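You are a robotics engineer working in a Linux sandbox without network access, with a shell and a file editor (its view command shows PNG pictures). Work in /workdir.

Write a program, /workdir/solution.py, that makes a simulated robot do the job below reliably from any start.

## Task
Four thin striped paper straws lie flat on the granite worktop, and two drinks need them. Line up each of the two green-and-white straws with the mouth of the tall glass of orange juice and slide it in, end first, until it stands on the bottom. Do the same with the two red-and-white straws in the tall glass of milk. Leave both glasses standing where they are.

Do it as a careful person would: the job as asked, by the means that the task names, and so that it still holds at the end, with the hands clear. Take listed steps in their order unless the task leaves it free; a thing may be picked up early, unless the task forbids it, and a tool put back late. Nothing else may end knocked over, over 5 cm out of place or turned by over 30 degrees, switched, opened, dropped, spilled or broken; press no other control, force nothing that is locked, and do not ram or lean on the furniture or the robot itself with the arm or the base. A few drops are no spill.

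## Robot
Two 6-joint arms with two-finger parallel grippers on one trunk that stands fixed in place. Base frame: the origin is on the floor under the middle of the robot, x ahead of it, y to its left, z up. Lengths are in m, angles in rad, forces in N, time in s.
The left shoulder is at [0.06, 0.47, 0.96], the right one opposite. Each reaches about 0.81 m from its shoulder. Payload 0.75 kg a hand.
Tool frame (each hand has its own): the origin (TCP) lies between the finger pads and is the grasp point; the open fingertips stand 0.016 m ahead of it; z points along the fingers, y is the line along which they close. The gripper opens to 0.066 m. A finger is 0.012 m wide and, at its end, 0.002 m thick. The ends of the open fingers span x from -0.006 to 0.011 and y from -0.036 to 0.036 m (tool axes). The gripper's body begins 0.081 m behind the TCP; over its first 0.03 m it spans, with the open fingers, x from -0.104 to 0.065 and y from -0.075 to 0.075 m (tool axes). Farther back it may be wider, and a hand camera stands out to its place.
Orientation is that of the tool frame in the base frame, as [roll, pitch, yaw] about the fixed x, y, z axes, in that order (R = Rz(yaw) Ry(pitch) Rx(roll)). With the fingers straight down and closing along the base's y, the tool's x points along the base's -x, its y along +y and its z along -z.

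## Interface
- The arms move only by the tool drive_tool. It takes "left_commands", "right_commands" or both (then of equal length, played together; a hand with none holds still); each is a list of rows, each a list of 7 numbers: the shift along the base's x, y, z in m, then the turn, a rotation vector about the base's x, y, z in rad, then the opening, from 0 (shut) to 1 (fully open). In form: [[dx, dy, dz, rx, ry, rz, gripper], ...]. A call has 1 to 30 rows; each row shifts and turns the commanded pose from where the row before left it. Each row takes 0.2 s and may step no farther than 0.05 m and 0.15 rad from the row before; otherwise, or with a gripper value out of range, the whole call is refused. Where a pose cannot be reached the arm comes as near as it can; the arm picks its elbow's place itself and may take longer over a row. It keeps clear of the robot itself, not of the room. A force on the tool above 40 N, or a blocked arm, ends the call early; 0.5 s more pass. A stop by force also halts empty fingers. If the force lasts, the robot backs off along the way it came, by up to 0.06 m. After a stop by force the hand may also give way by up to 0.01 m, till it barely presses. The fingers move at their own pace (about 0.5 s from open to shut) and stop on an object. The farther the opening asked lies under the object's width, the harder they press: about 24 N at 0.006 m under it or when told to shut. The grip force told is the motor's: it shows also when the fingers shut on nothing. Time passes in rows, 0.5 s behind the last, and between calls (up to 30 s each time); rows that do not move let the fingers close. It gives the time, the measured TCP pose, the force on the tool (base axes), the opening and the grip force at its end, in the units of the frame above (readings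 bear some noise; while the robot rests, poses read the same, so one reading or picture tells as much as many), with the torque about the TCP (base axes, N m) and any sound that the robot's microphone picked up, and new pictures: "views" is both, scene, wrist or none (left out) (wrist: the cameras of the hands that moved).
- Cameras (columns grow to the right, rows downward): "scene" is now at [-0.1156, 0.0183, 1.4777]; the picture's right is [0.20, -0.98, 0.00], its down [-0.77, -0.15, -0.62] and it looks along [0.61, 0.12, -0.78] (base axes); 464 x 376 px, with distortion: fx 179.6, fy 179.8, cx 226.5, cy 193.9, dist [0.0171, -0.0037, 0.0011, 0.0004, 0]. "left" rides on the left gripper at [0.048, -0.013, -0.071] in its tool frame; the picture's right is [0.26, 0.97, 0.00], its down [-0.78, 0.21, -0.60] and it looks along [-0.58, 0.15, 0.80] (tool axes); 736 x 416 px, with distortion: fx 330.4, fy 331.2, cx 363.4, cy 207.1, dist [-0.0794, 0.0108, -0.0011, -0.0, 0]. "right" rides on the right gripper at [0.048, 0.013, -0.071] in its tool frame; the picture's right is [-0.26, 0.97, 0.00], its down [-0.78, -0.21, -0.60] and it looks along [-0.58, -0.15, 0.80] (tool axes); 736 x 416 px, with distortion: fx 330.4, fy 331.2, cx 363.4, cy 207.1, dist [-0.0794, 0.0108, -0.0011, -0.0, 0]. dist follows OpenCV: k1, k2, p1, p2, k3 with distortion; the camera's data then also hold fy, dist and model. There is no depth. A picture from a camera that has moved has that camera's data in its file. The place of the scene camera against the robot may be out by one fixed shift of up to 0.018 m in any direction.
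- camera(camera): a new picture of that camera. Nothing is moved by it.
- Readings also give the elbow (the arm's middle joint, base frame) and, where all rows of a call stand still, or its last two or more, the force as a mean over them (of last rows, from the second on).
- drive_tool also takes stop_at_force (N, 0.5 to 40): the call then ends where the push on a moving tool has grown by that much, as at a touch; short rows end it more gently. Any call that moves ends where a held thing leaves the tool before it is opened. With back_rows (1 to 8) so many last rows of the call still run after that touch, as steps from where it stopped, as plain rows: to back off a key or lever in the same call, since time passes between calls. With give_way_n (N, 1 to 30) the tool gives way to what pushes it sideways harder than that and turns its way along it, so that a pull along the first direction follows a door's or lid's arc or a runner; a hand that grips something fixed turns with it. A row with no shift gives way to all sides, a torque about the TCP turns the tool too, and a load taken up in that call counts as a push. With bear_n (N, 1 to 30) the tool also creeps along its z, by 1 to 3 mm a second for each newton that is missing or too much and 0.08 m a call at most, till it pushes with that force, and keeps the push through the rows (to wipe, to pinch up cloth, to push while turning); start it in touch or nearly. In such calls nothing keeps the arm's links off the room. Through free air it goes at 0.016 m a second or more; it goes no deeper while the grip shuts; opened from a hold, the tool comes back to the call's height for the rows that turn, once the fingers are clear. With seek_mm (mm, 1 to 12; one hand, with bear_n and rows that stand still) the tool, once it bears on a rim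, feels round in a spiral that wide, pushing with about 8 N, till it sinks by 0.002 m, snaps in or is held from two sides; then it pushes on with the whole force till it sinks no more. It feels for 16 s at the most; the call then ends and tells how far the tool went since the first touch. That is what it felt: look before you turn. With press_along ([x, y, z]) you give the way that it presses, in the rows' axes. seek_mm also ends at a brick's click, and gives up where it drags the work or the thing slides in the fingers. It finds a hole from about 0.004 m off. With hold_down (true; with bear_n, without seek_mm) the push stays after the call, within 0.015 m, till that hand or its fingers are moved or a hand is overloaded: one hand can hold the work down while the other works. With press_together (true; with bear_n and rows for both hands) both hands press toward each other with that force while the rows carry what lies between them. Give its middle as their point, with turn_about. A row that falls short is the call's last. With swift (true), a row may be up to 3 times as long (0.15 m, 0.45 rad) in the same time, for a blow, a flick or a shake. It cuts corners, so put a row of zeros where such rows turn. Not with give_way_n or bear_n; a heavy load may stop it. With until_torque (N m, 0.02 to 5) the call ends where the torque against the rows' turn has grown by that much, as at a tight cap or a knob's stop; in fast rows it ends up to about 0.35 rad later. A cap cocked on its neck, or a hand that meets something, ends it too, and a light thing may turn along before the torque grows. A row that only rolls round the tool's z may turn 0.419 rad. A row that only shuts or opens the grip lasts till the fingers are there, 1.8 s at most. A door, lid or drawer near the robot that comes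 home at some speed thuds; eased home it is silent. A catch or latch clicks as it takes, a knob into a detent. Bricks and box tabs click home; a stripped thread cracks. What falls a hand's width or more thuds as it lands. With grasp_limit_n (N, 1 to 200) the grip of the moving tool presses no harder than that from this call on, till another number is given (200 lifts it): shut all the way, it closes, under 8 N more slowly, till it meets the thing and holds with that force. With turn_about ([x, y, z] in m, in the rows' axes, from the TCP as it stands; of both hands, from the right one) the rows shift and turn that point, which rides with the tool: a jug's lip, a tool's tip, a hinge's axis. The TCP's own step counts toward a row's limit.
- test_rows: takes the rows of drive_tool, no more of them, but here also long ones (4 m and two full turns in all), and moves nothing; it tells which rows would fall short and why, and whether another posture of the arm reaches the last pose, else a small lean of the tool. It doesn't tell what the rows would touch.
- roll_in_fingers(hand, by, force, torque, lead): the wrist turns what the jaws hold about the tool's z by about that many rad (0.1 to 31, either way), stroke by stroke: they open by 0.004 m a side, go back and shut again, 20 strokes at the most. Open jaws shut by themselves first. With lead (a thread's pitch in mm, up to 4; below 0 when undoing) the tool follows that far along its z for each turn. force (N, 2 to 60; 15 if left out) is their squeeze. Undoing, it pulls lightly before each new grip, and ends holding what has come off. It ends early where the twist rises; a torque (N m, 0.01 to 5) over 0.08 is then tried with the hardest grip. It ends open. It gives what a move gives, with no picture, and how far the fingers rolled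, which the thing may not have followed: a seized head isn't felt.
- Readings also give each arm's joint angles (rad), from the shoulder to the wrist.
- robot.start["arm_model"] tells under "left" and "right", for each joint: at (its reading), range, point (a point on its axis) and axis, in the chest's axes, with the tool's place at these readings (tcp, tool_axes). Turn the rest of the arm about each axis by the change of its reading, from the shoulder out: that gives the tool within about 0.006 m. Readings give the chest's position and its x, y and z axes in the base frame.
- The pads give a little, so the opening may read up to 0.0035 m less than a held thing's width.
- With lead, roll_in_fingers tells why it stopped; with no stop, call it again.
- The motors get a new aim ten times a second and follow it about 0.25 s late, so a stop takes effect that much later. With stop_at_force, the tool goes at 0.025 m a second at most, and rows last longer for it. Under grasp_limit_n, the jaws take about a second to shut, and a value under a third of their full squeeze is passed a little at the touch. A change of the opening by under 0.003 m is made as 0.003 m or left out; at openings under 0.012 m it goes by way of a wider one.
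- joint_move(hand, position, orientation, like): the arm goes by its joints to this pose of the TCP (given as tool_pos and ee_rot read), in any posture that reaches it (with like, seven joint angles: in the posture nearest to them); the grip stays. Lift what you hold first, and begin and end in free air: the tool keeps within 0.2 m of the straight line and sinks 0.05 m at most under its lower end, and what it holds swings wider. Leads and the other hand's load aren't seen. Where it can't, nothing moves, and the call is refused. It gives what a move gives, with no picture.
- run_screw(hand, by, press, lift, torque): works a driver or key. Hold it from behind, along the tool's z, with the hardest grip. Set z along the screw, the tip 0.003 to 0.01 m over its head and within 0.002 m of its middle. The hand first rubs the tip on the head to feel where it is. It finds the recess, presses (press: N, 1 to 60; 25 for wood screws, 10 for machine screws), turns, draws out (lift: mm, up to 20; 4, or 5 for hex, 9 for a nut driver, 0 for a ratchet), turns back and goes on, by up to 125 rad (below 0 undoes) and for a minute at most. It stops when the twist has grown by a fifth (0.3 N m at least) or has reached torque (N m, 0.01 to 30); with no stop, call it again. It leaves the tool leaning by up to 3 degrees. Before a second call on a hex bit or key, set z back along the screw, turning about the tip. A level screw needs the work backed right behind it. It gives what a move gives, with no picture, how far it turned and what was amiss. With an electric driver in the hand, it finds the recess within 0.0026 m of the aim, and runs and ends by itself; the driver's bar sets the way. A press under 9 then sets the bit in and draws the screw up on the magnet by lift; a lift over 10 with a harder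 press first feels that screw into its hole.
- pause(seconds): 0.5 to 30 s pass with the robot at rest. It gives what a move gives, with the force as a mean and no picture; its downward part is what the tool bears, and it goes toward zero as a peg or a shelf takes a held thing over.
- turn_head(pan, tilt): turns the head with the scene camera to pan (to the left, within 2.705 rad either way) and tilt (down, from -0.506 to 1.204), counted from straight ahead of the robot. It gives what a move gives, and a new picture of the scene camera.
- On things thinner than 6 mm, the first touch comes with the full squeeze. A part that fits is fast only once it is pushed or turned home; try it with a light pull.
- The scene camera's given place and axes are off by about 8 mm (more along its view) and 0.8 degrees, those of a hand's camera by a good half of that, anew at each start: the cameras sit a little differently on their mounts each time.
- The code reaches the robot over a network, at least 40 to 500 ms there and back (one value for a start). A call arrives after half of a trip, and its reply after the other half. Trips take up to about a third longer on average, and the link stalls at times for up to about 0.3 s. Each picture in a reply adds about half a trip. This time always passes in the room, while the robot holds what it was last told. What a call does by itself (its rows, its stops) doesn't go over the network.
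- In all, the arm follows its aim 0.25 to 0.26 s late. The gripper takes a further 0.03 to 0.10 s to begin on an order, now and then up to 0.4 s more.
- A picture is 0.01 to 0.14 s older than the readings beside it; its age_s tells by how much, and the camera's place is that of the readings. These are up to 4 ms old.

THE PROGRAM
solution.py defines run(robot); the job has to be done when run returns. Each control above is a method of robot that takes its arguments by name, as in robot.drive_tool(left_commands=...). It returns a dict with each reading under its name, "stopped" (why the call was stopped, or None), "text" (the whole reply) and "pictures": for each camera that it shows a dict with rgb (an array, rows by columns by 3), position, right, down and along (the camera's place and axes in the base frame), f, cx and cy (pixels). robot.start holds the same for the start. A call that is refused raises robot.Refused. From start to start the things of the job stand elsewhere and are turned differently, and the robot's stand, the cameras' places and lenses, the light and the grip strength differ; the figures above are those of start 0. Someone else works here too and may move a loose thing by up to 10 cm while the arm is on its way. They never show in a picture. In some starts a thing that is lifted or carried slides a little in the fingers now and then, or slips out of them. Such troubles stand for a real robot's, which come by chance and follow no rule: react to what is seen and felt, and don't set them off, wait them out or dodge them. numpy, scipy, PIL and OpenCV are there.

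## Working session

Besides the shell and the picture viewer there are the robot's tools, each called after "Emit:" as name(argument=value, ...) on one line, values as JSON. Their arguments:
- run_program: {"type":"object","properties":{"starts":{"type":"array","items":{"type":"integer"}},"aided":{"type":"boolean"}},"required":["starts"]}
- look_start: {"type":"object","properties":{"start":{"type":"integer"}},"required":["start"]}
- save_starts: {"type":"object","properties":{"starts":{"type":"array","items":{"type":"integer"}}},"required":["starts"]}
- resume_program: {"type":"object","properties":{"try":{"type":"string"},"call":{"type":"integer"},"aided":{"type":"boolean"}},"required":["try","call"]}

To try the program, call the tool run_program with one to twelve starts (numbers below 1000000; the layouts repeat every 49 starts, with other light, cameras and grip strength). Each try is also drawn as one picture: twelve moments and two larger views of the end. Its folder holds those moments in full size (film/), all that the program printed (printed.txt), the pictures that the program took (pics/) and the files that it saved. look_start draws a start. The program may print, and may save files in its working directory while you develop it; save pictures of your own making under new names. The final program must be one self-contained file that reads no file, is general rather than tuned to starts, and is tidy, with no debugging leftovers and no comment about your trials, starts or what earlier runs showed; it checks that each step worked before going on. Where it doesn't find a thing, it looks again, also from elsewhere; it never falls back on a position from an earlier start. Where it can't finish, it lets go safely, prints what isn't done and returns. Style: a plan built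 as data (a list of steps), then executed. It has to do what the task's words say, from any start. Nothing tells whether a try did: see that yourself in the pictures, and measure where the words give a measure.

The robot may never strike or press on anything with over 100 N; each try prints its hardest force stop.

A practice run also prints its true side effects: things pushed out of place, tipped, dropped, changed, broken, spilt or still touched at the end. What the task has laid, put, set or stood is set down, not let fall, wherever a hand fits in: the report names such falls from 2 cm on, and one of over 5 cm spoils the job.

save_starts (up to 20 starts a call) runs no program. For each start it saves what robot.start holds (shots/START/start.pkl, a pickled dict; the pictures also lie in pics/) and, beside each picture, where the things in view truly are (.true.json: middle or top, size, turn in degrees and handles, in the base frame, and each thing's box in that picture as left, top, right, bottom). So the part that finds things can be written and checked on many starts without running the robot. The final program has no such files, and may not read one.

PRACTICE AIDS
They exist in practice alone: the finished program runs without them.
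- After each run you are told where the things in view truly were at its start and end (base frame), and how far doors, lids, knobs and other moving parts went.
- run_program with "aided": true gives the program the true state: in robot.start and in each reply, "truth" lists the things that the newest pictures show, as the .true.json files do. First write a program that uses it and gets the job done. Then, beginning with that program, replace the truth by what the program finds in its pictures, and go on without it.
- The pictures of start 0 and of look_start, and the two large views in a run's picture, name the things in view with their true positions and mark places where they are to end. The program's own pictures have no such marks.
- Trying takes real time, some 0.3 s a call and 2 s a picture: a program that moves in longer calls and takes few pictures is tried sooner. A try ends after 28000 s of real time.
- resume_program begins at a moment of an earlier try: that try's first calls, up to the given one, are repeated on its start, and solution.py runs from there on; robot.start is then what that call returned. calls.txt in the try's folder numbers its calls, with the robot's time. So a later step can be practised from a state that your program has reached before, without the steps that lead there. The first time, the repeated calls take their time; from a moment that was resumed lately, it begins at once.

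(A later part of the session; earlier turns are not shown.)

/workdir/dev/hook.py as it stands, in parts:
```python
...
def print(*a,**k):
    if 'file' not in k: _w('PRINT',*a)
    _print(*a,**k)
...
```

View /workdir/runs/037_start27/film.png

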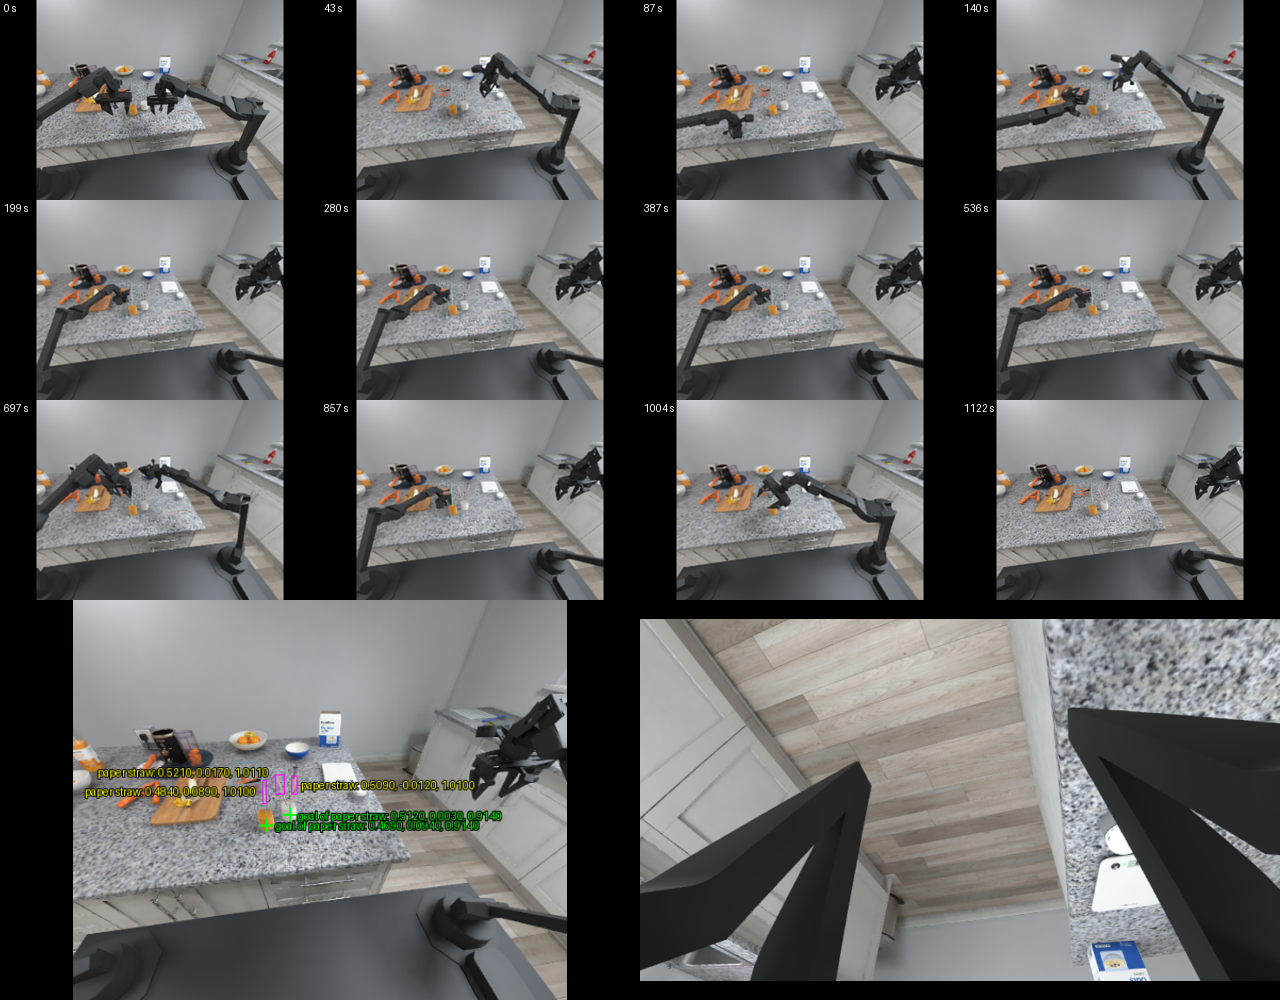

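```bash
cd /workdir && sed -n 174,245p runs/037_start27/dev.txt | sed 's/ q \[.*//' | cut -c1-170
```

```text
 164.2    #92 l p [0.6168 0.1665 0.9279] lag [-3.2  3.2 -9.6] [ 3  2 24 -3  0  3] F -3 op 26.0/26.1/0.1 
 164.2         miss [ 0.7 -0.5  1. ] [-0.5 -0.3  0.3]
 164.2 FEEL_DOWN []
 165.3    #93 l p [0.6176 0.1618 0.924 ] lag [ -2.1   2.5 -10. ] [ 2  1 27 -2 -9  1] F -4 op 26.0/26.1/0.0 
 165.3         miss [ 1.1 -0.6 -0.4] [-0.1 -0.3  0.2]
 166.6    #94 l p [0.6164 0.1625 0.9198] lag [ 1.2  1.  -2.6] [ 3  5  0 -2 -4  5] F 12 op 26.0/25.7/0.1 
 166.6         miss [-0.2  0.1 -0.6] [ 0.1  0.1 -0.3]
 167.9    #95 l p [0.6166 0.1627 0.9198] lag [1.2 1.3 0.8] [ 3 -2  3 -1 -4  0] F 15 op 26.0/25.7/0.0 
 167.9         miss [0.1 0.3 3.4] [-0.1 -0.2  0.3]
 168.9    #96 l p [0.6165 0.1625 0.9199] lag [1.2 1.4 4.4] [  3 -10   7  -1  -7  -5] F 8 op 26.0/25.7/0.0 
 168.9         miss [-0.   0.   3.6] [-0.2 -0.2  0.3]
 170.2    #97 l p [0.6159 0.1627 0.92  ] lag [ 0.7  1.2 -2.4] [ 3  1  7 -2 -7  1] F -1 op 26.0/25.7/0.0 
 170.2   touch at 0.004044843629116945
 171.2    #98 l p [0.6157 0.1632 0.9174] lag [ 0.5  1.7 -5. ] [ 3  5  6 -2 -5  0] F 4 op 13.0/12.5/0.0 
 171.2 FEEL_DOWN []
 172.3    #99 l p [0.6159 0.163  0.9172] lag [ 0.   2.3 -1.3] [  4   6 -10   1  14  -5] F 16 op 13.0/12.9/0.4 
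 172.3         miss [-0.7  0.7  3.3] [ 0.2  0.3 -0. ]
 173.4    #100 l p [0.6159 0.163  0.9172] lag [-0.6  2.9  2.2] [ 4 -4 -1  0 12 -6] F 17 op 13.0/13.3/1.4 
 173.4         miss [-0.6  0.6  3.5] [-0.1 -0.2  0.1]
 174.4    #101 l p [0.6158 0.163  0.9174] lag [-0.1  2.2 -1.1] [ 4  1  2 -2  5 -1] F 2 op 13.0/12.9/0.4 
 174.4   touch at 0.0014375882332084977
 174.4 CLOSE_ON_STRAW []
 175.6    #102 l p [0.6157 0.1631 0.9162] lag [-0.2  2.4 -2.3] [ 3  4 -2  1  8 -4] F 7 op 6.6/5.9/0.5 
 177.7    #103 l p [0.6155 0.161  0.9175] lag [-0.4  0.3 -1. ] [ 1  4 -5 -3  7 -3] F -2 op 13.0/12.5/0.1 
 179.0    #104 l p [0.6155 0.1612 0.9174] lag [-0.4  0.5 -1.1] [ 1  5 -7 -1  9 -3] F 4 op 5.8/5.5/0.8 
 181.0    #105 l p [0.6155 0.1607 0.9178] lag [-0.4  0.  -0.7] [ 1  3 -5 -2  6 -1] F -2 op 14.0/14.0/0.0 
 182.3    #106 l p [0.6156 0.1608 0.9179] lag [-0.3  0.1 -0.6] [ 1  4 -5 -2  7 -1] F -2 op 6.8/6.6/0.1 
 183.9    #107 l p [0.6156 0.1608 0.918 ] lag [-0.3  0.1 -0.5] [ 1  4 -6 -2  7 -1] F -3 op 15.0/14.4/0.1 
 185.1    #108 l p [0.6157 0.1608 0.9181] lag [-0.2  0.1 -0.4] [ 1  4 -7 -2  8 -1] F -3 op 5.6/5.1/0.0 
 186.8    #109 l p [0.6157 0.1608 0.9182] lag [-0.2  0.1 -0.3] [ 1  4 -8 -2  8 -1] F -2 op 13.0/13.3/0.1 
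 188.1    #110 l p [0.6158 0.1608 0.9183] lag [-0.1  0.1 -0.2] [ 1  5 -9 -2  9 -1] F -2 op 5.5/4.7/0.4 
 189.8    #111 l p [0.6158 0.1608 0.9185] lag [-0.1  0.1 -0. ] [  1   5 -10  -2  10  -1] F -3 op 14.0/13.7/0.1 
 191.0    #112 l p [0.6158 0.1608 0.9186] lag [-0.1  0.1  0.1] [  1   5 -10  -2  10  -1] F -3 op 6.2/7.0/0.0 
 192.4    #113 l p [0.6156 0.1608 0.9188] lag [-0.3  0.1  0.3] [ 1  4 -8 -2  9 -2] F -2 op 15.0/15.2/0.1 
 193.5    #114 l p [0.6156 0.1607 0.9189] lag [-0.3  0.   0.4] [ 1  4 -9 -2 10 -2] F -2 op 5.2/4.3/0.3 
 195.2    #115 l p [0.6155 0.1607 0.919 ] lag [-0.4  0.   0.5] [ 1  3 -9 -2 10 -1] F -3 op 13.0/13.3/0.1 
 196.4    #116 l p [0.6155 0.1608 0.9191] lag [-0.4  0.1  0.6] [ 1  3 -9 -2 10 -1] F -4 op 5.4/4.7/0.0 
 197.8    #117 l p [0.6154 0.1608 0.9192] lag [-0.5  0.1  0.7] [  0   4 -11   0  13  -2] F -2 op 14.0/13.7/0.2 
 199.0    #118 l p [0.6153 0.1608 0.9193] lag [-0.6  0.1  0.8] [  0   3 -10   0  12  -2] F -2 op 6.2/7.0/0.0 
 200.6    #119 l p [0.6154 0.1608 0.9196] lag [-0.5  0.1  1.1] [  1   5 -14  -2  16  -2] F -3 op 15.0/15.2/0.2 
 201.9    #120 l p [0.6153 0.1608 0.9196] lag [-0.6  0.1  1.1] [  1   5 -13  -2  16  -2] F -2 op 5.2/4.3/0.1 
 203.5    #121 l p [0.6152 0.1609 0.9197] lag [-0.7  0.2  1.2] [  0   5 -16   0  19  -2] F -4 op 13.0/13.3/0.1 
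 204.8    #122 l p [0.615  0.1609 0.9198] lag [-0.9  0.2  1.3] [  1   6 -18  -1  22  -2] F -2 op 5.4/4.7/0.0 
 206.4    #123 l p [0.6149 0.161  0.9199] lag [-1.   0.3  1.4] [  1   5 -17  -1  21  -2] F -2 op 14.0/13.7/0.1 
 207.6    #124 l p [0.6145 0.161  0.9196] lag [-1.4  0.3  1.1] [  0   4 -14   1  20  -3] F -1 op 6.2/5.5/0.2 
 209.3    #125 l p [0.6144 0.1611 0.9197] lag [-1.5  0.4  1.2] [  0   5 -16  -1  23  -1] F -2 op 15.0/15.2/0.0 
 210.6    #126 l p [0.6142 0.1611 0.9198] lag [-1.7  0.4  1.3] [  0   4 -14  -1  22  -1] F -3 op 5.2/4.7/0.1 
 212.3    #127 l p [0.6141 0.1611 0.9199] lag [-1.8  0.4  1.4] [  0   3 -13  -1  22  -1] F -3 op 13.0/12.5/0.1 
 213.4    #128 l p [0.614  0.1612 0.9199] lag [-1.9  0.5  1.4] [  0   4 -14   2  24  -2] F -2 op 5.8/5.1/0.1 
 215.0    #129 l p [0.614  0.1612 0.92  ] lag [-1.9  0.5  1.5] [  0   4 -16   1  25   0] F -3 op 14.0/14.0/0.0 
 216.3    #130 l p [0.614  0.1614 0.9202] lag [-1.9  0.7  1.7] [  1   6 -19   0  29  -1] F -3 op 4.8/4.3/0.0 
 218.0    #131 l p [0.6139 0.1614 0.9203] lag [-2.   0.7  1.8] [  0   6 -21   2  30  -3] F -2 op 15.0/15.2/0.1 
 219.2    #132 l p [0.6139 0.1615 0.9204] lag [-2.   0.8  1.9] [  0   6 -20   2  30  -3] F -2 op 5.2/4.3/0.1 
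 220.8    #133 l p [0.6138 0.1615 0.9205] lag [-2.1  0.8  2. ] [  0   5 -20   2  30  -3] F -2 op 13.0/13.3/0.1 
 222.1    #134 l p [0.6138 0.1615 0.9206] lag [-2.1  0.8  2.1] [  0   5 -20   2  31  -3] F -2 op 5.4/4.7/0.2 
 223.7    #135 l p [0.6138 0.1616 0.9207] lag [-2.1  0.9  2.2] [  0   6 -22   3  33  -2] F -2 op 14.0/13.7/0.0 
 224.9    #136 l p [0.6137 0.1613 0.9209] lag [-2.2  0.6  2.4] [ -1   6 -23   3  34  -2] F -2 op 6.2/5.5/0.1 
 226.6    #137 l p [0.6137 0.1613 0.921 ] lag [-2.2  0.6  2.5] [ -1   6 -24   3  34  -3] F -3 op 15.0/14.4/0.2 
 228.0    #138 l p [0.6137 0.1614 0.9211] lag [-2.2  0.7  2.6] [  0   6 -23   3  34  -2] F -3 op 5.6/5.1/0.1 
 229.6    #139 l p [0.6137 0.1614 0.9213] lag [-2.2  0.7  2.8] [ -1   7 -27   5  37  -4] F -3 op 13.0/13.3/0.1 
 230.9    #140 l p [0.6136 0.1615 0.9214] lag [-2.3  0.8  2.9] [ -1   7 -27   4  38  -2] F -4 op 5.4/4.7/0.0 
 232.6    #141 l p [0.6135 0.1618 0.9215] lag [-2.4  1.1  3. ] [  0   5 -24   4  37  -1] F -3 op 14.0/13.7/0.0 
 233.8    #142 l p [0.6134 0.1619 0.9216] lag [-2.5  1.2  3.1] [  0   4 -23   4  36  -1] F -3 op 6.2/7.0/0.0 
 235.4    #143 l p [0.6134 0.1619 0.9218] lag [-2.5  1.2  3.3] [ -1   6 -26   6  39  -3] F -3 op 15.0/14.8/0.2 
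 236.7    #144 l p [0.6133 0.162  0.9219] lag [-2.6  1.3  3.4] [ -1   5 -25   6  39  -2] F -3 op 6.4/5.9/0.1 
 238.3    #145 l p [0.6131 0.1621 0.922 ] lag [-2.8  1.4  3.5] [ -1   7 -31   7  45  -2] F -3 op 13.0/12.9/0.1 
 239.5    #146 l p [0.613  0.1619 0.922 ] lag [-2.9  1.2  3.5] [ -1   7 -31   7  45  -3] F -3 op 6.6/5.9/0.0 
 241.2    #147 l p [0.6127 0.1619 0.9221] lag [-3.1  1.3  3.6] [ -2   7 -31   9  46  -4] F -4 op 14.0/14.0/0.0 
 242.4    #148 l p [0.6125 0.162  0.9222] lag [-3.3  1.4  3.7] [ -1   8 -34   7  50  -2] F -4 op 4.8/3.9/0.0 
 242.4 PRINT stand green straw 2 in the juice: the fingers missed the straw
 242.4 RECOVER []
 244.1    #149 l p [0.6125 0.1622 0.9225] lag [-3.3  1.6  4. ] [ -1   8 -35   8  52  -3] F -4 op 26.0/25.7/0.0 
```

```bash
cd /workdir && for s in 21 22 23 24 25 26 28 31 7; do echo == $s; grep -E "PRINT|   grasp" runs/037_start$s/dev.txt | sed 's/np.float64//; s/array//g' | cut -c1-170; done
```

```text
== 21
  60.9    grasp ('right', (0.25), ([0.3075, 0.0431, 0.9161]), ([ 0.0419,  0.1685, -0.9848]), [[0.0217, 0.0, 0.0095], [-0.1723, 0.0, 0.0437]])
 164.4    grasp ('left', (2.57), ([0.4419, 0.0331, 0.9156]), ([ 0.0167, -0.2583, -0.9659]), [[0.022, 0.0, 0.013], [-0.175, 0.0, 0.013]])
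 245.5    grasp ('right', (0.0), ([ 0.512 , -0.3156,  0.916 ]), ([ 0., -0., -1.]), [[0.022, 0.0, 0.013], [-0.175, 0.0, 0.013]])
 315.4    grasp ('right', (0.29), ([ 0.3475, -0.195 ,  0.9161]), ([ 0.0066,  0.1735, -0.9848]), [[0.0217, 0.0, 0.0095], [-0.1723, 0.0, 0.0437]])
== 22
  64.1    grasp ('left', (0.0), ([0.4708, 0.2386, 0.916 ]), ([ 0., -0., -1.]), [[0.022, 0.0, 0.013], [-0.175, 0.0, 0.013]])
 145.2    grasp ('left', (0.0), ([0.4019, 0.2347, 0.916 ]), ([ 0., -0., -1.]), [[0.022, 0.0, 0.013], [-0.175, 0.0, 0.013]])
 217.1    grasp ('left', (0.0), ([0.3746, 0.0765, 0.916 ]), ([-0., -0., -1.]), [[0.022, -0.0, 0.013], [-0.175, -0.0, 0.013]])
 286.7    grasp ('right', (3.93), ([ 0.5581, -0.1048,  0.9152]), ([ 0.3897,  0.1198, -0.9131]), [[0.0217, 0.0, 0.0095], [-0.1723, 0.0, 0.0437]])
== 23
  60.8    grasp ('left', (0.0), ([0.5029, 0.172 , 0.916 ]), ([ 0., -0., -1.]), [[0.022, -0.0, 0.013], [-0.175, -0.0, 0.013]])
 125.6    grasp ('left', (0.0), ([0.2856, 0.2586, 0.916 ]), ([ 0., -0., -1.]), [[0.022, -0.0, 0.013], [-0.175, -0.0, 0.013]])
 205.2    grasp ('right', (0.0), ([ 0.3778, -0.0645,  0.916 ]), ([ 0., -0., -1.]), [[0.022, -0.0, 0.013], [-0.175, -0.0, 0.013]])
 285.3 PRINT stand red straw 1 in the milk: the fingers missed the straw
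 291.5    grasp ('right', (0.0), ([ 0.331 , -0.2608,  0.916 ]), ([ 0., -0., -1.]), [[0.022, -0.0, 0.013], [-0.175, -0.0, 0.013]])
 374.1    grasp ('right', (3.0), ([ 0.3778, -0.0645,  0.916 ]), ([ 0., -0., -1.]), [[0.022, -0.0, 0.013], [-0.175, -0.0, 0.013]])
== 24
  65.3    grasp ('left', (0.0), ([0.368 , 0.1837, 0.916 ]), ([ 0., -0., -1.]), [[0.022, -0.0, 0.013], [-0.175, -0.0, 0.013]])
 171.7    grasp ('left', (0.0), ([0.2679, 0.2632, 0.916 ]), ([-0., -0., -1.]), [[0.022, 0.0, 0.013], [-0.175, 0.0, 0.013]])
 245.4    grasp ('right', (0.0), ([ 0.4903, -0.1525,  0.916 ]), ([ 0., -0., -1.]), [[0.022, -0.0, 0.013], [-0.175, -0.0, 0.013]])
 355.8    grasp ('right', (0.0), ([ 0.4436, -0.0954,  0.916 ]), ([-0., -0., -1.]), [[0.022, -0.0, 0.013], [-0.175, -0.0, 0.013]])
== 25
  60.9    grasp ('left', (0.0), ([0.3206, 0.1066, 0.916 ]), ([ 0., -0., -1.]), [[0.022, 0.0, 0.013], [-0.175, -0.0, 0.013]])
 148.9    grasp ('left', (0.0), ([0.5217, 0.1848, 0.916 ]), ([-0., -0., -1.]), [[0.022, -0.0, 0.013], [-0.175, -0.0, 0.013]])
 224.2    grasp ('right', (0.0), ([ 0.4292, -0.21  ,  0.916 ]), ([ 0., -0., -1.]), [[0.022, 0.0, 0.013], [-0.175, 0.0, 0.013]])
 296.1    grasp ('right', (0.16), ([ 0.5789, -0.2764,  0.916 ]), ([-0.,  0., -1.]), [[0.022, -0.0, 0.013], [-0.175, -0.0, 0.013]])
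== 26
  64.2    grasp ('left', (0.0), ([ 0.3112, -0.0128,  0.916 ]), ([-0., -0., -1.]), [[0.022, 0.0, 0.013], [-0.175, 0.0, 0.013]])
 132.9    grasp ('left', (0.0), ([0.3925, 0.1007, 0.916 ]), ([ 0.,  0., -1.]), [[0.022, -0.0, 0.013], [-0.175, -0.0, 0.013]])
 202.0    grasp ('right', (0.0), ([ 0.4574, -0.2389,  0.916 ]), ([ 0.,  0., -1.]), [[0.022, -0.0, 0.013], [-0.175, -0.0, 0.013]])
 293.4    grasp ('right', (0.45), ([ 0.4125, -0.3277,  0.9161]), ([ 0.1076, -0.1363, -0.9848]), [[0.0217, 0.0, 0.0095], [-0.1723, -0.0, 0.0437]])
== 28
  62.9    grasp ('left', (0.0), ([0.281 , 0.2591, 0.916 ]), ([-0., -0., -1.]), [[0.022, 0.0, 0.013], [-0.175, 0.0, 0.013]])
 143.1    grasp ('left', (0.98), ([0.5624, 0.2598, 0.9153]), ([ 0.1033,  0.1956, -0.9752]), [[0.0217, 0.0, 0.0165], [-0.1723, 0.0, -0.0177]])
 227.1    grasp ('right', (2.98), ([ 0.413 , -0.2789,  0.9159]), ([ 0.2834,  0.1914, -0.9397]), [[0.0208, 0.0, 0.0062], [-0.1643, -0.0, 0.0735]])
 298.5    grasp ('left', (3.46), ([ 0.3822, -0.0044,  0.9151]), ([ 0.5054,  0.0955, -0.8576]), [[0.0193, 0.0, 0.003], [-0.1513, 0.0, 0.1015]])
== 31
  61.9    grasp ('left', (0.0), ([0.4812, 0.2992, 0.916 ]), ([-0., -0., -1.]), [[0.022, -0.0, 0.013], [-0.175, -0.0, 0.013]])
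 133.2    grasp ('left', (1.75), ([0.4522, 0.0136, 0.9156]), ([ 0.1624, -0.2015, -0.9659]), [[0.022, 0.0, 0.013], [-0.175, 0.0, 0.013]])
 206.2    grasp ('right', (0.0), ([ 0.4007, -0.0688,  0.916 ]), ([-0., -0., -1.]), [[0.022, 0.0, 0.013], [-0.175, 0.0, 0.013]])
 292.9    grasp ('right', (0.0), ([ 0.5192, -0.2453,  0.916 ]), ([ 0., -0., -1.]), [[0.022, 0.0, 0.013], [-0.175, -0.0, 0.013]])
 323.7 PRINT stand red straw 2 in the milk: the straw did not come up with the fingers
 329.4    grasp ('right', (3.0), ([ 0.5192, -0.2453,  0.916 ]), ([ 0., -0., -1.]), [[0.022, 0.0, 0.013], [-0.175, -0.0, 0.013]])
== 7
  60.6    grasp ('left', (0.0), ([0.2851, 0.0916, 0.916 ]), ([ 0., -0., -1.]), [[0.022, 0.0, 0.013], [-0.175, 0.0, 0.013]])
 128.9    grasp ('left', (0.0), ([0.3517, 0.1825, 0.916 ]), ([ 0., -0., -1.]), [[0.022, 0.0, 0.013], [-0.175, 0.0, 0.013]])
 213.8    grasp ('right', (0.0), ([ 0.3315, -0.1577,  0.916 ]), ([-0., -0., -1.]), [[0.022, 0.0, 0.013], [-0.175, -0.0, 0.013]])
 287.2    grasp ('right', (2.14), ([ 0.6201, -0.3136,  0.9159]), ([ 0.1375, -0.0214, -0.9903]), [[0.022, 0.0, 0.013], [-0.175, 0.0, 0.013]])
 321.3 PRINT stand red straw 2 in the milk: the right arm stopped: stopped in row 4 (right hand): the force on the tool passed its limit at 40 N (the readings are from af
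 324.1 PRINT stand red straw 2 in the milk: the right arm stopped: stopped in row 4 (right hand): the force on the tool passed its limit at 40 N (the readings are from af
 326.8 PRINT stand red straw 2 in the milk: the right arm stopped: stopped in row 3 (right hand): the force on the tool passed its limit at 40 N (the readings are from af
 329.9 PRINT stand red straw 2 in the milk: the right arm stopped: stopped in row 3 (right hand): the force on the tool passed its limit at 40 N (the readings are from af
```

```bash
cd /workdir && n=$(grep -n "fingers missed" runs/037_start23/dev.txt | head -1 | cut -d: -f1); sed -n "$((n-62)),$((n))p" runs/037_start23/dev.txt | cut -c1-200 | sed 's/ q \[.*//'; sed -n 194,196p runs/037_start27/dev.txt;  sed -n 242p runs/037_start27/dev.txt
```

```text
 222.1    #174 r p [ 0.3774 -0.0644  0.9149] lag [-0.1 -0.8 -0.4] [ 0  2 -1 -3  5 -3] F 4 op 13.0/13.9/2.2 
 222.1 CLOSE_ON_STRAW []
 222.8    #175 r p [ 0.3773 -0.0646  0.9149] lag [-0.2 -1.  -3.4] [ 0  5  2 -3  1 -3] F -1 op 13.0/13.3/1.0 
 223.8    #176 r p [ 0.3774 -0.0646  0.9149] lag [-0.1 -1.  -3.4] [ 0  6  2 -3  1 -3] F 7 op 7.4/8.4/0.1 
 224.6    #177 r p [ 0.3772 -0.0645  0.9149] lag [-0.3 -0.9 -3.4] [ 1  5  2 -3  1 -3] F 9 op 13.0/13.0/0.1 
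 225.6    #178 r p [ 0.3777 -0.0645  0.9149] lag [ 0.2 -0.9 -3.4] [ 0  6  2 -4 -1 -3] F 7 op 6.8/6.8/1.7 
 226.4    #179 r p [ 0.3777 -0.0645  0.9149] lag [ 0.2 -0.9 -6.4] [ 0  8  8 -4 -9 -4] F 3 op 6.8/6.8/1.3 
 227.2    #180 r p [ 0.3768 -0.066   0.915 ] lag [-0.7 -2.4 -9.3] [-1 10 14 -3 -8 -4] F -2 op 6.8/6.2/0.0 
 228.2    #181 r p [ 0.3765 -0.0663  0.9175] lag [-1.  -2.7 -6.8] [ 0 10  5 -3  5 -6] F -4 op 14.0/14.3/0.1 
 229.1    #182 r p [ 0.3769 -0.0658  0.9175] lag [-0.6 -2.2 -6.8] [ 0 11  4 -4  3 -4] F 3 op 7.4/6.5/0.1 
 229.9    #183 r p [ 0.3765 -0.0652  0.9172] lag [-1.  -1.6 -7. ] [ 0 12  2  0  4  0] F 2 op 15.0/15.5/0.0 
 230.9    #184 r p [ 0.3771 -0.0657  0.9173] lag [-0.4 -2.1 -7. ] [ 0 12  4 -4  3  1] F -1 op 7.8/6.8/0.1 
 231.9    #185 r p [ 0.3768 -0.0654  0.9173] lag [-0.7 -1.8 -7. ] [-1 11  5 -1  1  1] F 2 op 13.0/12.7/0.1 
 232.9    #186 r p [ 0.3773 -0.0657  0.9173] lag [-0.2 -2.1 -7. ] [-1 12  3 -4  3  1] F 0 op 8.2/7.7/0.0 
 233.8    #187 r p [ 0.3763 -0.0652  0.917 ] lag [-1.2 -1.6 -7.2] [ 0 11  5  1  2  3] F 0 op 14.0/13.6/0.1 
 234.8    #188 r p [ 0.3767 -0.0655  0.917 ] lag [-0.8 -1.9 -7.3] [ 0 12  4 -2  3  1] F 2 op 8.0/7.4/0.1 
 235.6    #189 r p [ 0.3771 -0.0651  0.9171] lag [-0.4 -1.5 -7.2] [ 0 12  3 -3  1  1] F -1 op 15.0/15.2/0.0 
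 236.6    #190 r p [ 0.3772 -0.066   0.9169] lag [-0.3 -2.4 -7.4] [ 0 10  7 -6  0  2] F 0 op 7.2/6.5/0.1 
 237.6    #191 r p [ 0.3765 -0.0649  0.9169] lag [-1.  -1.3 -7.3] [ 0 13  3  1  2  3] F 2 op 13.0/12.7/0.1 
 238.5    #192 r p [ 0.3769 -0.0653  0.9168] lag [-0.6 -1.7 -7.5] [ 0 13  2 -2  3  3] F 2 op 8.2/9.3/0.0 
 239.5    #193 r p [ 0.3774 -0.0649  0.9167] lag [-0.1 -1.3 -7.6] [ 0 12  4 -4 -2  4] F 5 op 14.0/14.3/0.1 
 240.5    #194 r p [ 0.377  -0.0654  0.9167] lag [-0.5 -1.8 -7.6] [ 0 13  4 -4  1  4] F -2 op 7.4/8.4/0.1 
 241.7    #195 r p [ 0.377  -0.0654  0.9168] lag [-0.5 -1.8 -7.5] [ 0 13  4 -4  2  4] F -2 op 15.0/15.2/0.0 
 242.5    #196 r p [ 0.3771 -0.0653  0.9169] lag [-0.4 -1.7 -7.4] [ 0 13  3 -4  2  4] F -3 op 7.2/6.5/0.1 
 243.7    #197 r p [ 0.3771 -0.0653  0.917 ] lag [-0.4 -1.7 -7.3] [ 0 13  2 -4  3  4] F -3 op 13.0/12.7/0.1 
 244.7    #198 r p [ 0.3772 -0.0652  0.9171] lag [-0.3 -1.6 -7.2] [ 0 12  4 -3  0  3] F -3 op 8.2/7.4/0.0 
 246.1    #199 r p [ 0.3772 -0.0652  0.9172] lag [-0.3 -1.6 -7.1] [ 0 12  3 -3  1  3] F -2 op 14.0/14.3/0.1 
 247.1    #200 r p [ 0.3773 -0.0652  0.9173] lag [-0.2 -1.6 -7. ] [ 0 12  3 -3  1  3] F -3 op 7.4/6.5/0.1 
 248.5    #201 r p [ 0.3773 -0.0651  0.9175] lag [-0.2 -1.5 -6.8] [ 0 12  2 -3  2  3] F -4 op 15.0/14.6/0.1 
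 249.4    #202 r p [ 0.3774 -0.065   0.9176] lag [-0.1 -1.4 -6.7] [ 0 13  1 -3  3  3] F -3 op 8.0/7.1/0.2 
 250.8    #203 r p [ 0.3774 -0.0649  0.9177] lag [-0.1 -1.3 -6.6] [ 0 13  0 -3  3  3] F -1 op 13.0/13.0/0.0 
 251.8    #204 r p [ 0.3775 -0.0649  0.9178] lag [-0.  -1.3 -6.5] [-1 13  0 -2  2  3] F -3 op 6.8/5.9/0.0 
 253.2    #205 r p [ 0.3776 -0.0648  0.918 ] lag [ 0.1 -1.2 -6.3] [-1 13 -1 -2  3  3] F -3 op 14.0/13.9/0.1 
 254.2    #206 r p [ 0.3776 -0.0647  0.9181] lag [ 0.1 -1.1 -6.2] [ 0 13 -2 -2  4  3] F -3 op 6.6/6.2/0.0 
 255.8    #207 r p [ 0.3777 -0.0646  0.9183] lag [ 0.2 -1.  -6. ] [-1 14 -3 -2  5  3] F -3 op 15.0/15.2/0.2 
 256.8    #208 r p [ 0.3776 -0.0643  0.9184] lag [ 0.1 -0.7 -5.9] [ 0 14 -5 -2  6  4] F -3 op 7.2/8.1/0.1 
 258.0    #209 r p [ 0.3777 -0.0643  0.9186] lag [ 0.2 -0.7 -5.7] [ 0 14 -5 -2  6  3] F -3 op 13.0/13.0/0.0 
 258.8    #210 r p [ 0.3777 -0.0642  0.9187] lag [ 0.2 -0.6 -5.6] [ 0 15 -6 -2  7  4] F -3 op 6.8/6.2/0.0 
 260.0    #211 r p [ 0.3778 -0.0641  0.9188] lag [ 0.3 -0.5 -5.5] [ 0 14 -5 -1  5  3] F -3 op 14.0/14.3/0.0 
 261.0    #212 r p [ 0.3779 -0.0641  0.9189] lag [ 0.4 -0.5 -5.4] [-1 14 -6 -1  5  3] F -2 op 5.5/6.5/0.1 
 262.4    #213 r p [ 0.378  -0.0641  0.9191] lag [ 0.5 -0.5 -5.2] [-1 14 -6 -2  6  3] F -3 op 15.0/15.5/0.1 
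 263.4    #214 r p [ 0.3779 -0.0639  0.9192] lag [ 0.4 -0.3 -5.1] [ 0 14 -7 -2  7  3] F -3 op 5.8/5.0/0.1 
 264.8    #215 r p [ 0.378  -0.0638  0.9194] lag [ 0.5 -0.2 -4.9] [ 0 15 -9 -2  8  3] F -3 op 13.0/13.0/0.1 
 265.7    #216 r p [ 0.3781 -0.0638  0.9195] lag [ 0.6 -0.2 -4.8] [-1 13 -7 -1  5  2] F -3 op 6.8/7.7/0.1 
 267.1    #217 r p [ 0.3782 -0.0638  0.9197] lag [ 0.7 -0.2 -4.6] [-1 14 -8 -1  6  2] F -3 op 14.0/13.6/0.1 
 268.1    #218 r p [ 0.3783 -0.0637  0.9198] lag [ 0.8 -0.1 -4.5] [-1 14 -9 -1  7  2] F -2 op 6.0/5.3/0.0 
 269.5    #219 r p [ 0.3784 -0.0636  0.92  ] lag [ 0.9  0.  -4.3] [ -1  14 -10  -1   8   2] F -3 op 15.0/15.5/0.2 
 270.3    #220 r p [ 0.3784 -0.0636  0.9201] lag [ 0.9  0.  -4.2] [ -1  14 -11  -1   8   2] F -3 op 5.8/5.0/0.2 
 271.5    #221 r p [ 0.3785 -0.0635  0.9202] lag [ 1.   0.1 -4.1] [ -1  15 -12  -1   9   2] F -2 op 13.0/13.0/0.0 
 272.5    #222 r p [ 0.3784 -0.0633  0.9203] lag [ 0.9  0.3 -4. ] [ -1  14 -10   0   6   2] F -3 op 6.8/7.7/0.2 
 273.9    #223 r p [ 0.3785 -0.0632  0.9205] lag [ 1.   0.4 -3.8] [ -1  14 -12   0   7   2] F -2 op 14.0/13.9/0.1 
 274.9    #224 r p [ 0.3785 -0.0632  0.9205] lag [ 1.   0.4 -3.8] [ -1  14 -12   0   7   2] F -1 op 6.6/7.7/0.1 
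 275.8    #225 r p [ 0.3786 -0.0632  0.9206] lag [ 1.1  0.4 -3.7] [ -1  14 -12   0   8   2] F -3 op 15.0/14.6/0.1 
 276.8    #226 r p [ 0.3786 -0.0632  0.9206] lag [ 1.1  0.4 -3.7] [ -1  14 -12   0   8   2] F 1 op 6.0/5.0/0.1 
 277.6    #227 r p [ 0.3787 -0.0632  0.9207] lag [ 1.2  0.4 -3.6] [ -1  15 -13   0   8   2] F -2 op 13.0/13.0/0.2 
 278.6    #228 r p [ 0.3787 -0.0632  0.9207] lag [ 1.2  0.4 -3.6] [ -1  15 -13   0   8   2] F -1 op 6.8/6.2/0.1 
 279.8    #229 r p [ 0.3788 -0.0631  0.9208] lag [ 1.3  0.5 -3.5] [ -1  15 -14   0   9   2] F -2 op 14.0/14.3/0.0 
 280.8    #230 r p [ 0.3787 -0.0632  0.9208] lag [ 1.2  0.4 -3.5] [ -1  14 -13   0   9   2] F 3 op 5.5/4.7/0.1 
 282.6    #231 r p [ 0.3787 -0.0632  0.9211] lag [ 1.2  0.4 -3.2] [ -1  14 -14   0  10   2] F -4 op 15.0/14.6/0.2 
 283.6    #232 r p [ 0.3787 -0.0632  0.9211] lag [ 1.2  0.4 -3.2] [ -1  14 -14   0   9   3] F 0 op 6.0/5.0/0.0 
 284.5    #233 r p [ 0.3788 -0.0632  0.9212] lag [ 1.3  0.4 -3.1] [ -2  14 -14   0  10   3] F -2 op 13.0/13.0/0.1 
 285.3    #234 r p [ 0.3788 -0.0632  0.9212] lag [ 1.3  0.4 -3.1] [ -2  14 -14   0  10   3] F 0 op 4.8/4.0/0.1 
 285.3 PRINT stand red straw 1 in the milk: the fingers missed the straw
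 174.4   touch at 0.0014375882332084977
 174.4 CLOSE_ON_STRAW []
 175.6    #102 l p [0.6157 0.1631 0.9162] lag [-0.2  2.4 -2.3] [ 3  4 -2  1  8 -4] F 7 op 6.6/5.9/0.5  q [-0.43  0.87  0.73 -0.26  1.21  2.66]
 242.4    #148 l p [0.6125 0.162  0.9222] lag [-3.3  1.4  3.7] [ -1   8 -34   7  50  -2] F -4 op 4.8/3.9/0.0  q [-0.43  0.87  0.7  -0.25  1.26  2.67]
```

```bash
cd /workdir && n=$(grep -n "did not come up" runs/037_start31/dev.txt | head -1 | cut -d: -f1); sed -n "$((n-34)),$((n))p" runs/037_start31/dev.txt | cut -c1-200 | sed 's/ q \[.*//'; echo; n=$(grep -n "passed its limit" runs/037_start7/dev.txt | head -1 | cut -d: -f1); sed -n "$((n-12)),$((n+40))p" runs/037_start7/dev.txt | cut -c1-230
```

```text
 307.5    #232 r p [ 0.5196 -0.2446  0.9154] lag [-2.3  1.  -0. ] [  2  -9  15   3 -10  -1] F 4 op 26.0/25.9/0.1 
 307.5   touch at -0.0007172772745711598
 308.5    #233 r p [ 0.5203 -0.248   0.915 ] lag [-1.6 -2.4 -0.3] [-2 -9 16 -1 -7 -4] F 7 op 13.0/13.3/1.6 
 308.5 CLOSE_ON_STRAW []
 309.3    #234 r p [ 0.5202 -0.2481  0.9151] lag [-1.7 -2.5 -3.2] [ -3  -5  20  -1 -12  -4] F -1 op 13.0/12.9/0.8 
 310.1    #235 r p [ 0.5202 -0.2474  0.9151] lag [-1.7 -1.9 -3.3] [-2  3  6  0  3 -4] F 0 op 6.6/5.9/0.1 
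 310.9    #236 r p [ 0.5207 -0.2489  0.9151] lag [-1.2 -3.4 -3.2] [-4  3  6 -3  4 -3] F 4 op 13.0/12.6/0.0 
 311.7    #237 r p [ 0.5204 -0.2472  0.9154] lag [-1.5 -1.7 -3. ] [-3  2  6  3  2 -3] F 5 op 6.0/5.6/1.4 
 312.7    #238 r p [ 0.5217 -0.2465  0.9332] lag [ -1.4  -1.5 -30.5] [ -3  47  21   3 -17  -4] F -9 op 6.0/5.6/0.4 
 312.7         miss [ 1.2  0.8 -7.8] [0. 0. 0.]
 313.5    #239 r p [ 0.5215 -0.2463  0.9341] lag [ -1.6  -1.3 -29.6] [ -2  46  19   3 -15  -4] F -8 op 6.0/5.6/0.4 
 314.3    #240 r p [ 0.5215 -0.2463  0.9346] lag [ -1.6  -1.3 -29.1] [ -2  45  19   2 -14  -3] F -8 op 6.0/5.6/0.3 
 315.1    #241 r p [ 0.5216 -0.2461  0.9351] lag [ -1.5  -1.1 -28.6] [ -1  46  17   2 -12  -3] F -7 op 6.0/5.6/0.0 
 315.1 FEEL_DOWN []
 316.1    #242 r p [ 0.5195 -0.247   0.9331] lag [  0.2  -1.6 -23.5] [-4 46  0  2 -1 -6] F -0 op 6.0/5.6/0.8 
 316.1         miss [-0.5 -1.6  1.5] [-0.2  0.3  0. ]
 316.9    #243 r p [ 0.5194 -0.2456  0.9329] lag [ -0.4  -1.9 -20.2] [-4 45 -9  2 13 -7] F 1 op 6.0/5.6/0.4 
 316.9         miss [-0.5 -0.2  3.3] [-0.1  0.2  0. ]
 317.9    #244 r p [ 0.5202 -0.245   0.9287] lag [ -0.3  -1.6 -21. ] [-3 42 -3  1  4 -6] F 2 op 6.0/5.6/0.2 
 317.9         miss [ 0.3  0.4 -0.7] [ 0.1 -0.3 -0. ]
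 318.9    #245 r p [ 0.5192 -0.2445  0.9264] lag [-0.5 -0.5 -2. ] [ 0  4  0 -1  3 -2] F 4 op 6.0/5.6/0.2 
 318.9         miss [-0.7  0.8  1.2] [-0.  -0.2 -0. ]
 319.7    #246 r p [ 0.5192 -0.2446  0.9235] lag [-1.3  0.2 -1.4] [ 3  0  5 -3 -1  3] F 6 op 6.0/5.6/0.8 
 319.7         miss [-0.7  0.7  0.6] [-0.  -0.2 -0.1]
 320.5    #247 r p [ 0.5187 -0.2447  0.9177] lag [-2.5  0.9 -3.7] [3 5 4 1 4 4] F 3 op 6.0/5.6/0.8 
 320.5         miss [-1.4  0.7 -2.2] [-0.   0.5 -0.1]
 321.3    #248 r p [ 0.5213 -0.2447  0.9157] lag [-1.2  1.6 -2.3] [ 3  8 -6  3  8  3] F 6 op 6.0/5.6/0.6 
 321.3         miss [1.4 0.7 1.5] [ 0.2 -0.1  0. ]
 322.1    #249 r p [ 0.5216 -0.2455  0.9153] lag [0.5 1.5 0.8] [ 2  1 -5  1  1  2] F 15 op 6.0/5.6/0.2 
 322.1         miss [ 1.8 -0.1  3. ] [ 0.3 -0.7  0. ]
 322.9    #250 r p [ 0.5215 -0.2455  0.9154] lag [2.1 1.4 4.4] [ 1 -8 -2  0 -8  1] F 13 op 6.0/5.6/0.6 
 322.9         miss [ 1.8 -0.1  3.6] [ 0.3 -0.8  0. ]
 323.7    #251 r p [ 0.521  -0.2459  0.9153] lag [-1.5  0.4 -2.7] [ 1 -1 11  2 -8  0] F 4 op 6.0/5.6/0.5 
 323.7   touch at -0.0006474643880534092
 323.7 PRINT stand red straw 2 in the milk: the straw did not come up with the fingers

 312.4    #252 r p [ 0.6249 -0.3146  0.9173] lag [ 0.1 -0.3 -1.6] [  1  -7  19  -4 -18   2] F 9 op 13.0/11.7/0.0  q [ 0.29  0.81  0.79 -0.07  1.41 -1.12]
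 313.4    #253 r p [ 0.6238 -0.3149  0.9166] lag [-1.  -0.6 -2.3] [  1  -7  21  -4 -15   2] F 0 op 6.2/6.6/0.0  q [ 0.29  0.81  0.79 -0.07  1.41 -1.12]
 314.4    #254 r p [ 0.6242 -0.3152  0.9171] lag [-0.6 -0.9 -1.8] [  1  -7  19  -7 -14   2] F 2 op 14.0/13.2/0.1  q [ 0.29  0.81  0.79 -0.07  1.41 -1.12]
 315.4    #255 r p [ 0.6239 -0.3152  0.9166] lag [-0.9 -0.9 -2.3] [ 1 -4 16 -5 -9  2] F 8 op 7.2/8.1/0.0  q [ 0.29  0.81  0.79 -0.07  1.41 -1.12]
 316.3    #256 r p [ 0.6251 -0.3153  0.9174] lag [ 0.3 -1.  -1.5] [ -1  -4  12  -3 -12   0] F 3 op 15.0/14.4/0.0  q [ 0.29  0.81  0.78 -0.07  1.41 -1.12]
 317.3    #257 r p [ 0.6243 -0.3153  0.9164] lag [-0.5 -1.  -2.5] [  0  -5  18  -4 -14   1] F 11 op 5.6/5.4/2.1  q [ 0.29  0.81  0.79 -0.07  1.41 -1.12]
 318.1    #258 r p [ 0.6202 -0.3166  0.9301] lag [ -4.2  -2.3 -13.3] [  0  -5  53  -5 -25   4] F -7 op 5.6/5.4/1.8  q [ 0.29  0.81  0.74 -0.07  1.48 -1.12]
 318.1         miss [ -4.3  -1.4 -10.9] [-0.4  1.3 -0.1]
 319.2    #259 r p [ 0.6172 -0.3167  0.9871] lag [-2.2 -1.1 -7.4] [  0 -15  54  -2 -21   8] F -9 op 5.6/5.4/1.9 foot [ 0.6469 -0.1445  0.9717] q [ 0.29  0.87  0.44 -0.06  1.73 -1.13]
 319.2         miss [-2.6 -0.2  1.1] [ 0.1  0.5 -0.2]
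 319.2 LINE_UP ['red']
 319.2 PARK []
 321.3    REPLY stopped in row 4 (right hand): the force on the tool passed its limit at 40 N (the readings are from after the stop); the commanded pose is now the measured one ['stops so far: 1, the hardest at 40 N', 'stopped in 
 321.3 PRINT stand red straw 2 in the milk: the right arm stopped: stopped in row 4 (right hand): the force on the tool passed its limit at 40 N (the readings are from after the stop); the commanded pose is now the measured one
 321.3 RECOVER []
 321.3 PICK_UP ['red']
 321.3 LINE_UP ['red']
 321.3 PARK []
 321.3 ANCHOR []
 322.9    REPLY None ['stops so far: 1, the hardest at 40 N']
 324.1    REPLY stopped in row 4 (right hand): the force on the tool passed its limit at 40 N (the readings are from after the stop); the commanded pose is now the measured one ['stops so far: 2, the hardest at 40 N', 'stopped in 
 324.1 PRINT stand red straw 2 in the milk: the right arm stopped: stopped in row 4 (right hand): the force on the tool passed its limit at 40 N (the readings are from after the stop); the commanded pose is now the measured one
 324.1 RECOVER []
 324.1 PICK_UP ['red']
 324.1 LINE_UP ['red']
 324.1 PARK []
 324.1 ANCHOR []
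 325.7    REPLY None ['stops so far: 2, the hardest at 40 N']
 326.8    REPLY stopped in row 3 (right hand): the force on the tool passed its limit at 40 N (the readings are from after the stop); the commanded pose is now the measured one ['stops so far: 3, the hardest at 40 N', 'stopped in 
 326.8 PRINT stand red straw 2 in the milk: the right arm stopped: stopped in row 3 (right hand): the force on the tool passed its limit at 40 N (the readings are from after the stop); the commanded pose is now the measured one
 326.8 RECOVER []
 326.8 PICK_UP ['red']
 326.8 LINE_UP ['red']
 326.8 PARK []
 326.8 ANCHOR []
 328.4    REPLY None ['stops so far: 3, the hardest at 40 N']
 329.9    REPLY stopped in row 3 (right hand): the force on the tool passed its limit at 40 N (the readings are from after the stop); the commanded pose is now the measured one ['stops so far: 4, the hardest at 40 N', 'stopped in 
 329.9 PRINT stand red straw 2 in the milk: the right arm stopped: stopped in row 3 (right hand): the force on the tool passed its limit at 40 N (the readings are from after the stop); the commanded pose is now the measured one
 329.9 RECOVER []
 329.9 PICK_UP ['red']
 329.9 LINE_UP ['red']
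 329.9 PARK []
 329.9 ANCHOR []
 331.5    REPLY None ['stops so far: 4, the hardest at 40 N']
 335.7    REPLY None ['stops so far: 4, the hardest at 40 N']
 335.7    #268 r p [ 0.6376 -0.0844  1.2417] lag [  5.3  -1.5 -13.4] [-8  8 14 15  1  1] F -8 op 5.6/5.4/2.4 foot [ 0.6431 -0.0822  1.0664] q [ 0.71  0.6   0.72 -1.03  0.53 -2.16]
 336.6    REPLY None ['stops so far: 4, the hardest at 40 N']
 336.6    #269 r p [ 0.6323 -0.08    1.2538] lag [ 12.4   7.6 -34.2] [ -4  46   0  23   5 -17] F -9 op 5.6/5.4/1.4 foot [ 0.6424 -0.0788  1.0786] q [ 0.72  0.6   0.7  -1.03  0.54 -2.18]
 336.6         miss [ 0.   1.2 -1.4] [-0.5  0.   0.1]
 336.6 LOOK_AT []
 342.1    REPLY None ['stops so far: 4, the hardest at 40 N']
 342.1    #270 l p [0.6231 0.1066 1.1893] lag [  3.3   1.9 -11.7] [ 7 12  5  6 12  5] F -7 op 66.0/66.0/0.0  q [-0.34  0.65  0.79 -1.41  0.92 -1.74]
 342.1    #271 PIC left ties 8 off [ 0.4 -0.1  0.3] [ 0.15 -0.14 -0.09]
```

```bash
cd /workdir && cat dev/t45.py; python - <<'E'
import pickle,numpy as np
EV,C=pickle.load(open('runs/037_start7/log.pkl','rb'))
np.set_printoptions(precision=3,suppress=True,linewidth=200)
for i in range(259,269):
    n,kw,d=EV[i]
    print(i,n,d.get('stopped') and d['stopped'][:30],d.get('right_tool_pos'),d.get('right_joint angles'),d.get('right_contact_force'))
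    if n=='drive_tool': print(len(kw['right_commands']),np.array(kw['right_commands'])[:6,:6])
E
```

```text
import pickle,sys,numpy as np
EV=pickle.load(open('/workdir/runs/%s/log.pkl'%sys.argv[1],'rb'))[0]
t=None
for i in range(int(sys.argv[2]),int(sys.argv[3])+1):
    n,kw,r=EV[i]
    if 't' not in r: print(i,n);t=None;continue
    hs=[x.split('_')[0] for x in kw if x.endswith('commands')]
    if hs:
        h=hs[0];R=np.array(kw[h+'_commands'])
        print(i,h[0],'rows',len(R),'mv %.1f'%(1e3*np.abs(R[:,:3]).sum()),'ask %.1f'%(R[-1,-1]*66),'dt',t and round(r['t']-t,2),'op %.1f f %.1f'%(r[h+'_opening']*1e3,r[h+'_grasp_force']),'F',r[h+'_contact_force'],r[h+'_tool_pos'],r['stopped'] or '')
    t=r['t']
259 drive_tool None [0.6145, -0.3232, 0.9869] [0.295, 0.876, 0.0, 0.429, -0.108, 1.758, -1.206] [-31.1, -9.8, -9.2]
2 [[-0.003 -0.001  0.026 -0.001  0.007 -0.005]
 [-0.003 -0.001  0.026 -0.001  0.007 -0.005]]
260 drive_tool stopped in row 4 (right hand): [0.6172, -0.3456, 0.996] [0.311, 0.833, 0.0, 0.501, -0.267, 1.724, -1.3] [-32.7, -9.7, -10.2]
23 [[ 0.001 -0.014  0.015 -0.092 -0.043  0.035]
 [ 0.001 -0.014  0.016 -0.094 -0.039  0.036]
 [-0.    -0.014  0.018 -0.097 -0.035  0.037]
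 [-0.001 -0.014  0.019 -0.1   -0.031  0.038]
 [-0.002 -0.013  0.021 -0.102 -0.027  0.038]
 [-0.003 -0.013  0.022 -0.105 -0.023  0.037]]
261 joint_move None [0.6173, -0.3454, 0.99] [0.311, 0.843, 0.0, 0.501, -0.264, 1.726, -1.297] [-22.6, -8.1, -6.0]
262 drive_tool stopped in row 4 (right hand): [0.6205, -0.3562, 0.9902] [0.326, 0.808, 0.0, 0.59, -0.372, 1.663, -1.415] [-15.8, -4.5, -2.9]
22 [[ 0.002 -0.007  0.012 -0.068 -0.027  0.071]
 [ 0.002 -0.007  0.013 -0.071 -0.023  0.072]
 [ 0.001 -0.006  0.013 -0.074 -0.02   0.072]
 [ 0.001 -0.006  0.014 -0.078 -0.016  0.071]
 [ 0.001 -0.006  0.015 -0.081 -0.013  0.07 ]
 [ 0.    -0.005  0.015 -0.084 -0.009  0.069]]
263 joint_move None [0.6203, -0.3561, 0.9838] [0.326, 0.82, 0.0, 0.586, -0.368, 1.667, -1.415] [-21.4, -7.4, -5.5]
264 drive_tool stopped in row 3 (right hand): [0.6352, -0.3621, 1.0042] [0.333, 0.778, 0.0, 0.625, -0.445, 1.573, -1.417] [-6.6, -2.3, 1.7]
21 [[ 0.011 -0.006  0.03  -0.034 -0.114  0.021]
 [ 0.009 -0.005  0.032 -0.035 -0.113  0.024]
 [ 0.007 -0.005  0.034 -0.037 -0.111  0.026]
 [ 0.004 -0.005  0.035 -0.038 -0.11   0.028]
 [ 0.002 -0.004  0.036 -0.04  -0.108  0.03 ]
 [-0.001 -0.003  0.037 -0.042 -0.106  0.032]]
265 joint_move None [0.635, -0.3623, 1.0] [0.333, 0.785, 0.0, 0.625, -0.445, 1.573, -1.417] [-8.1, -3.8, 1.0]
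266 drive_tool stopped in row 3 (right hand): [0.6433, -0.3674, 1.0192] [0.354, 0.752, 0.0, 0.667, -0.562, 1.51, -1.464] [-28.4, -9.9, -8.8]
19 [[ 0.006 -0.005  0.031 -0.076 -0.084  0.051]
 [ 0.004 -0.004  0.033 -0.079 -0.082  0.05 ]
 [ 0.002 -0.003  0.034 -0.082 -0.079  0.049]
 [-0.    -0.003  0.036 -0.086 -0.077  0.048]
 [-0.002 -0.002  0.037 -0.089 -0.075  0.046]
 [ 0.005  0.017  0.015 -0.058 -0.026  0.099]]
267 joint_move None [0.6426, -0.3681, 1.0119] [0.354, 0.757, 0.0, 0.679, -0.562, 1.506, -1.459] [-24.5, -10.4, -7.1]
268 drive_tool None [0.6366, -0.0873, 1.2429] [0.719, 0.599, 0.0, 0.719, -1.07, 0.553, -2.232] [-19.1, -18.9, -8.1]
18 [[ 0.004  0.005  0.029 -0.007 -0.078  0.049]
 [ 0.002  0.005  0.03  -0.009 -0.078  0.049]
 [ 0.     0.005  0.031 -0.01  -0.078  0.048]
 [-0.001  0.005  0.031 -0.011 -0.078  0.047]
 [-0.003  0.005  0.032 -0.013 -0.078  0.047]
 [ 0.004  0.015  0.018 -0.053 -0.058  0.083]]
```

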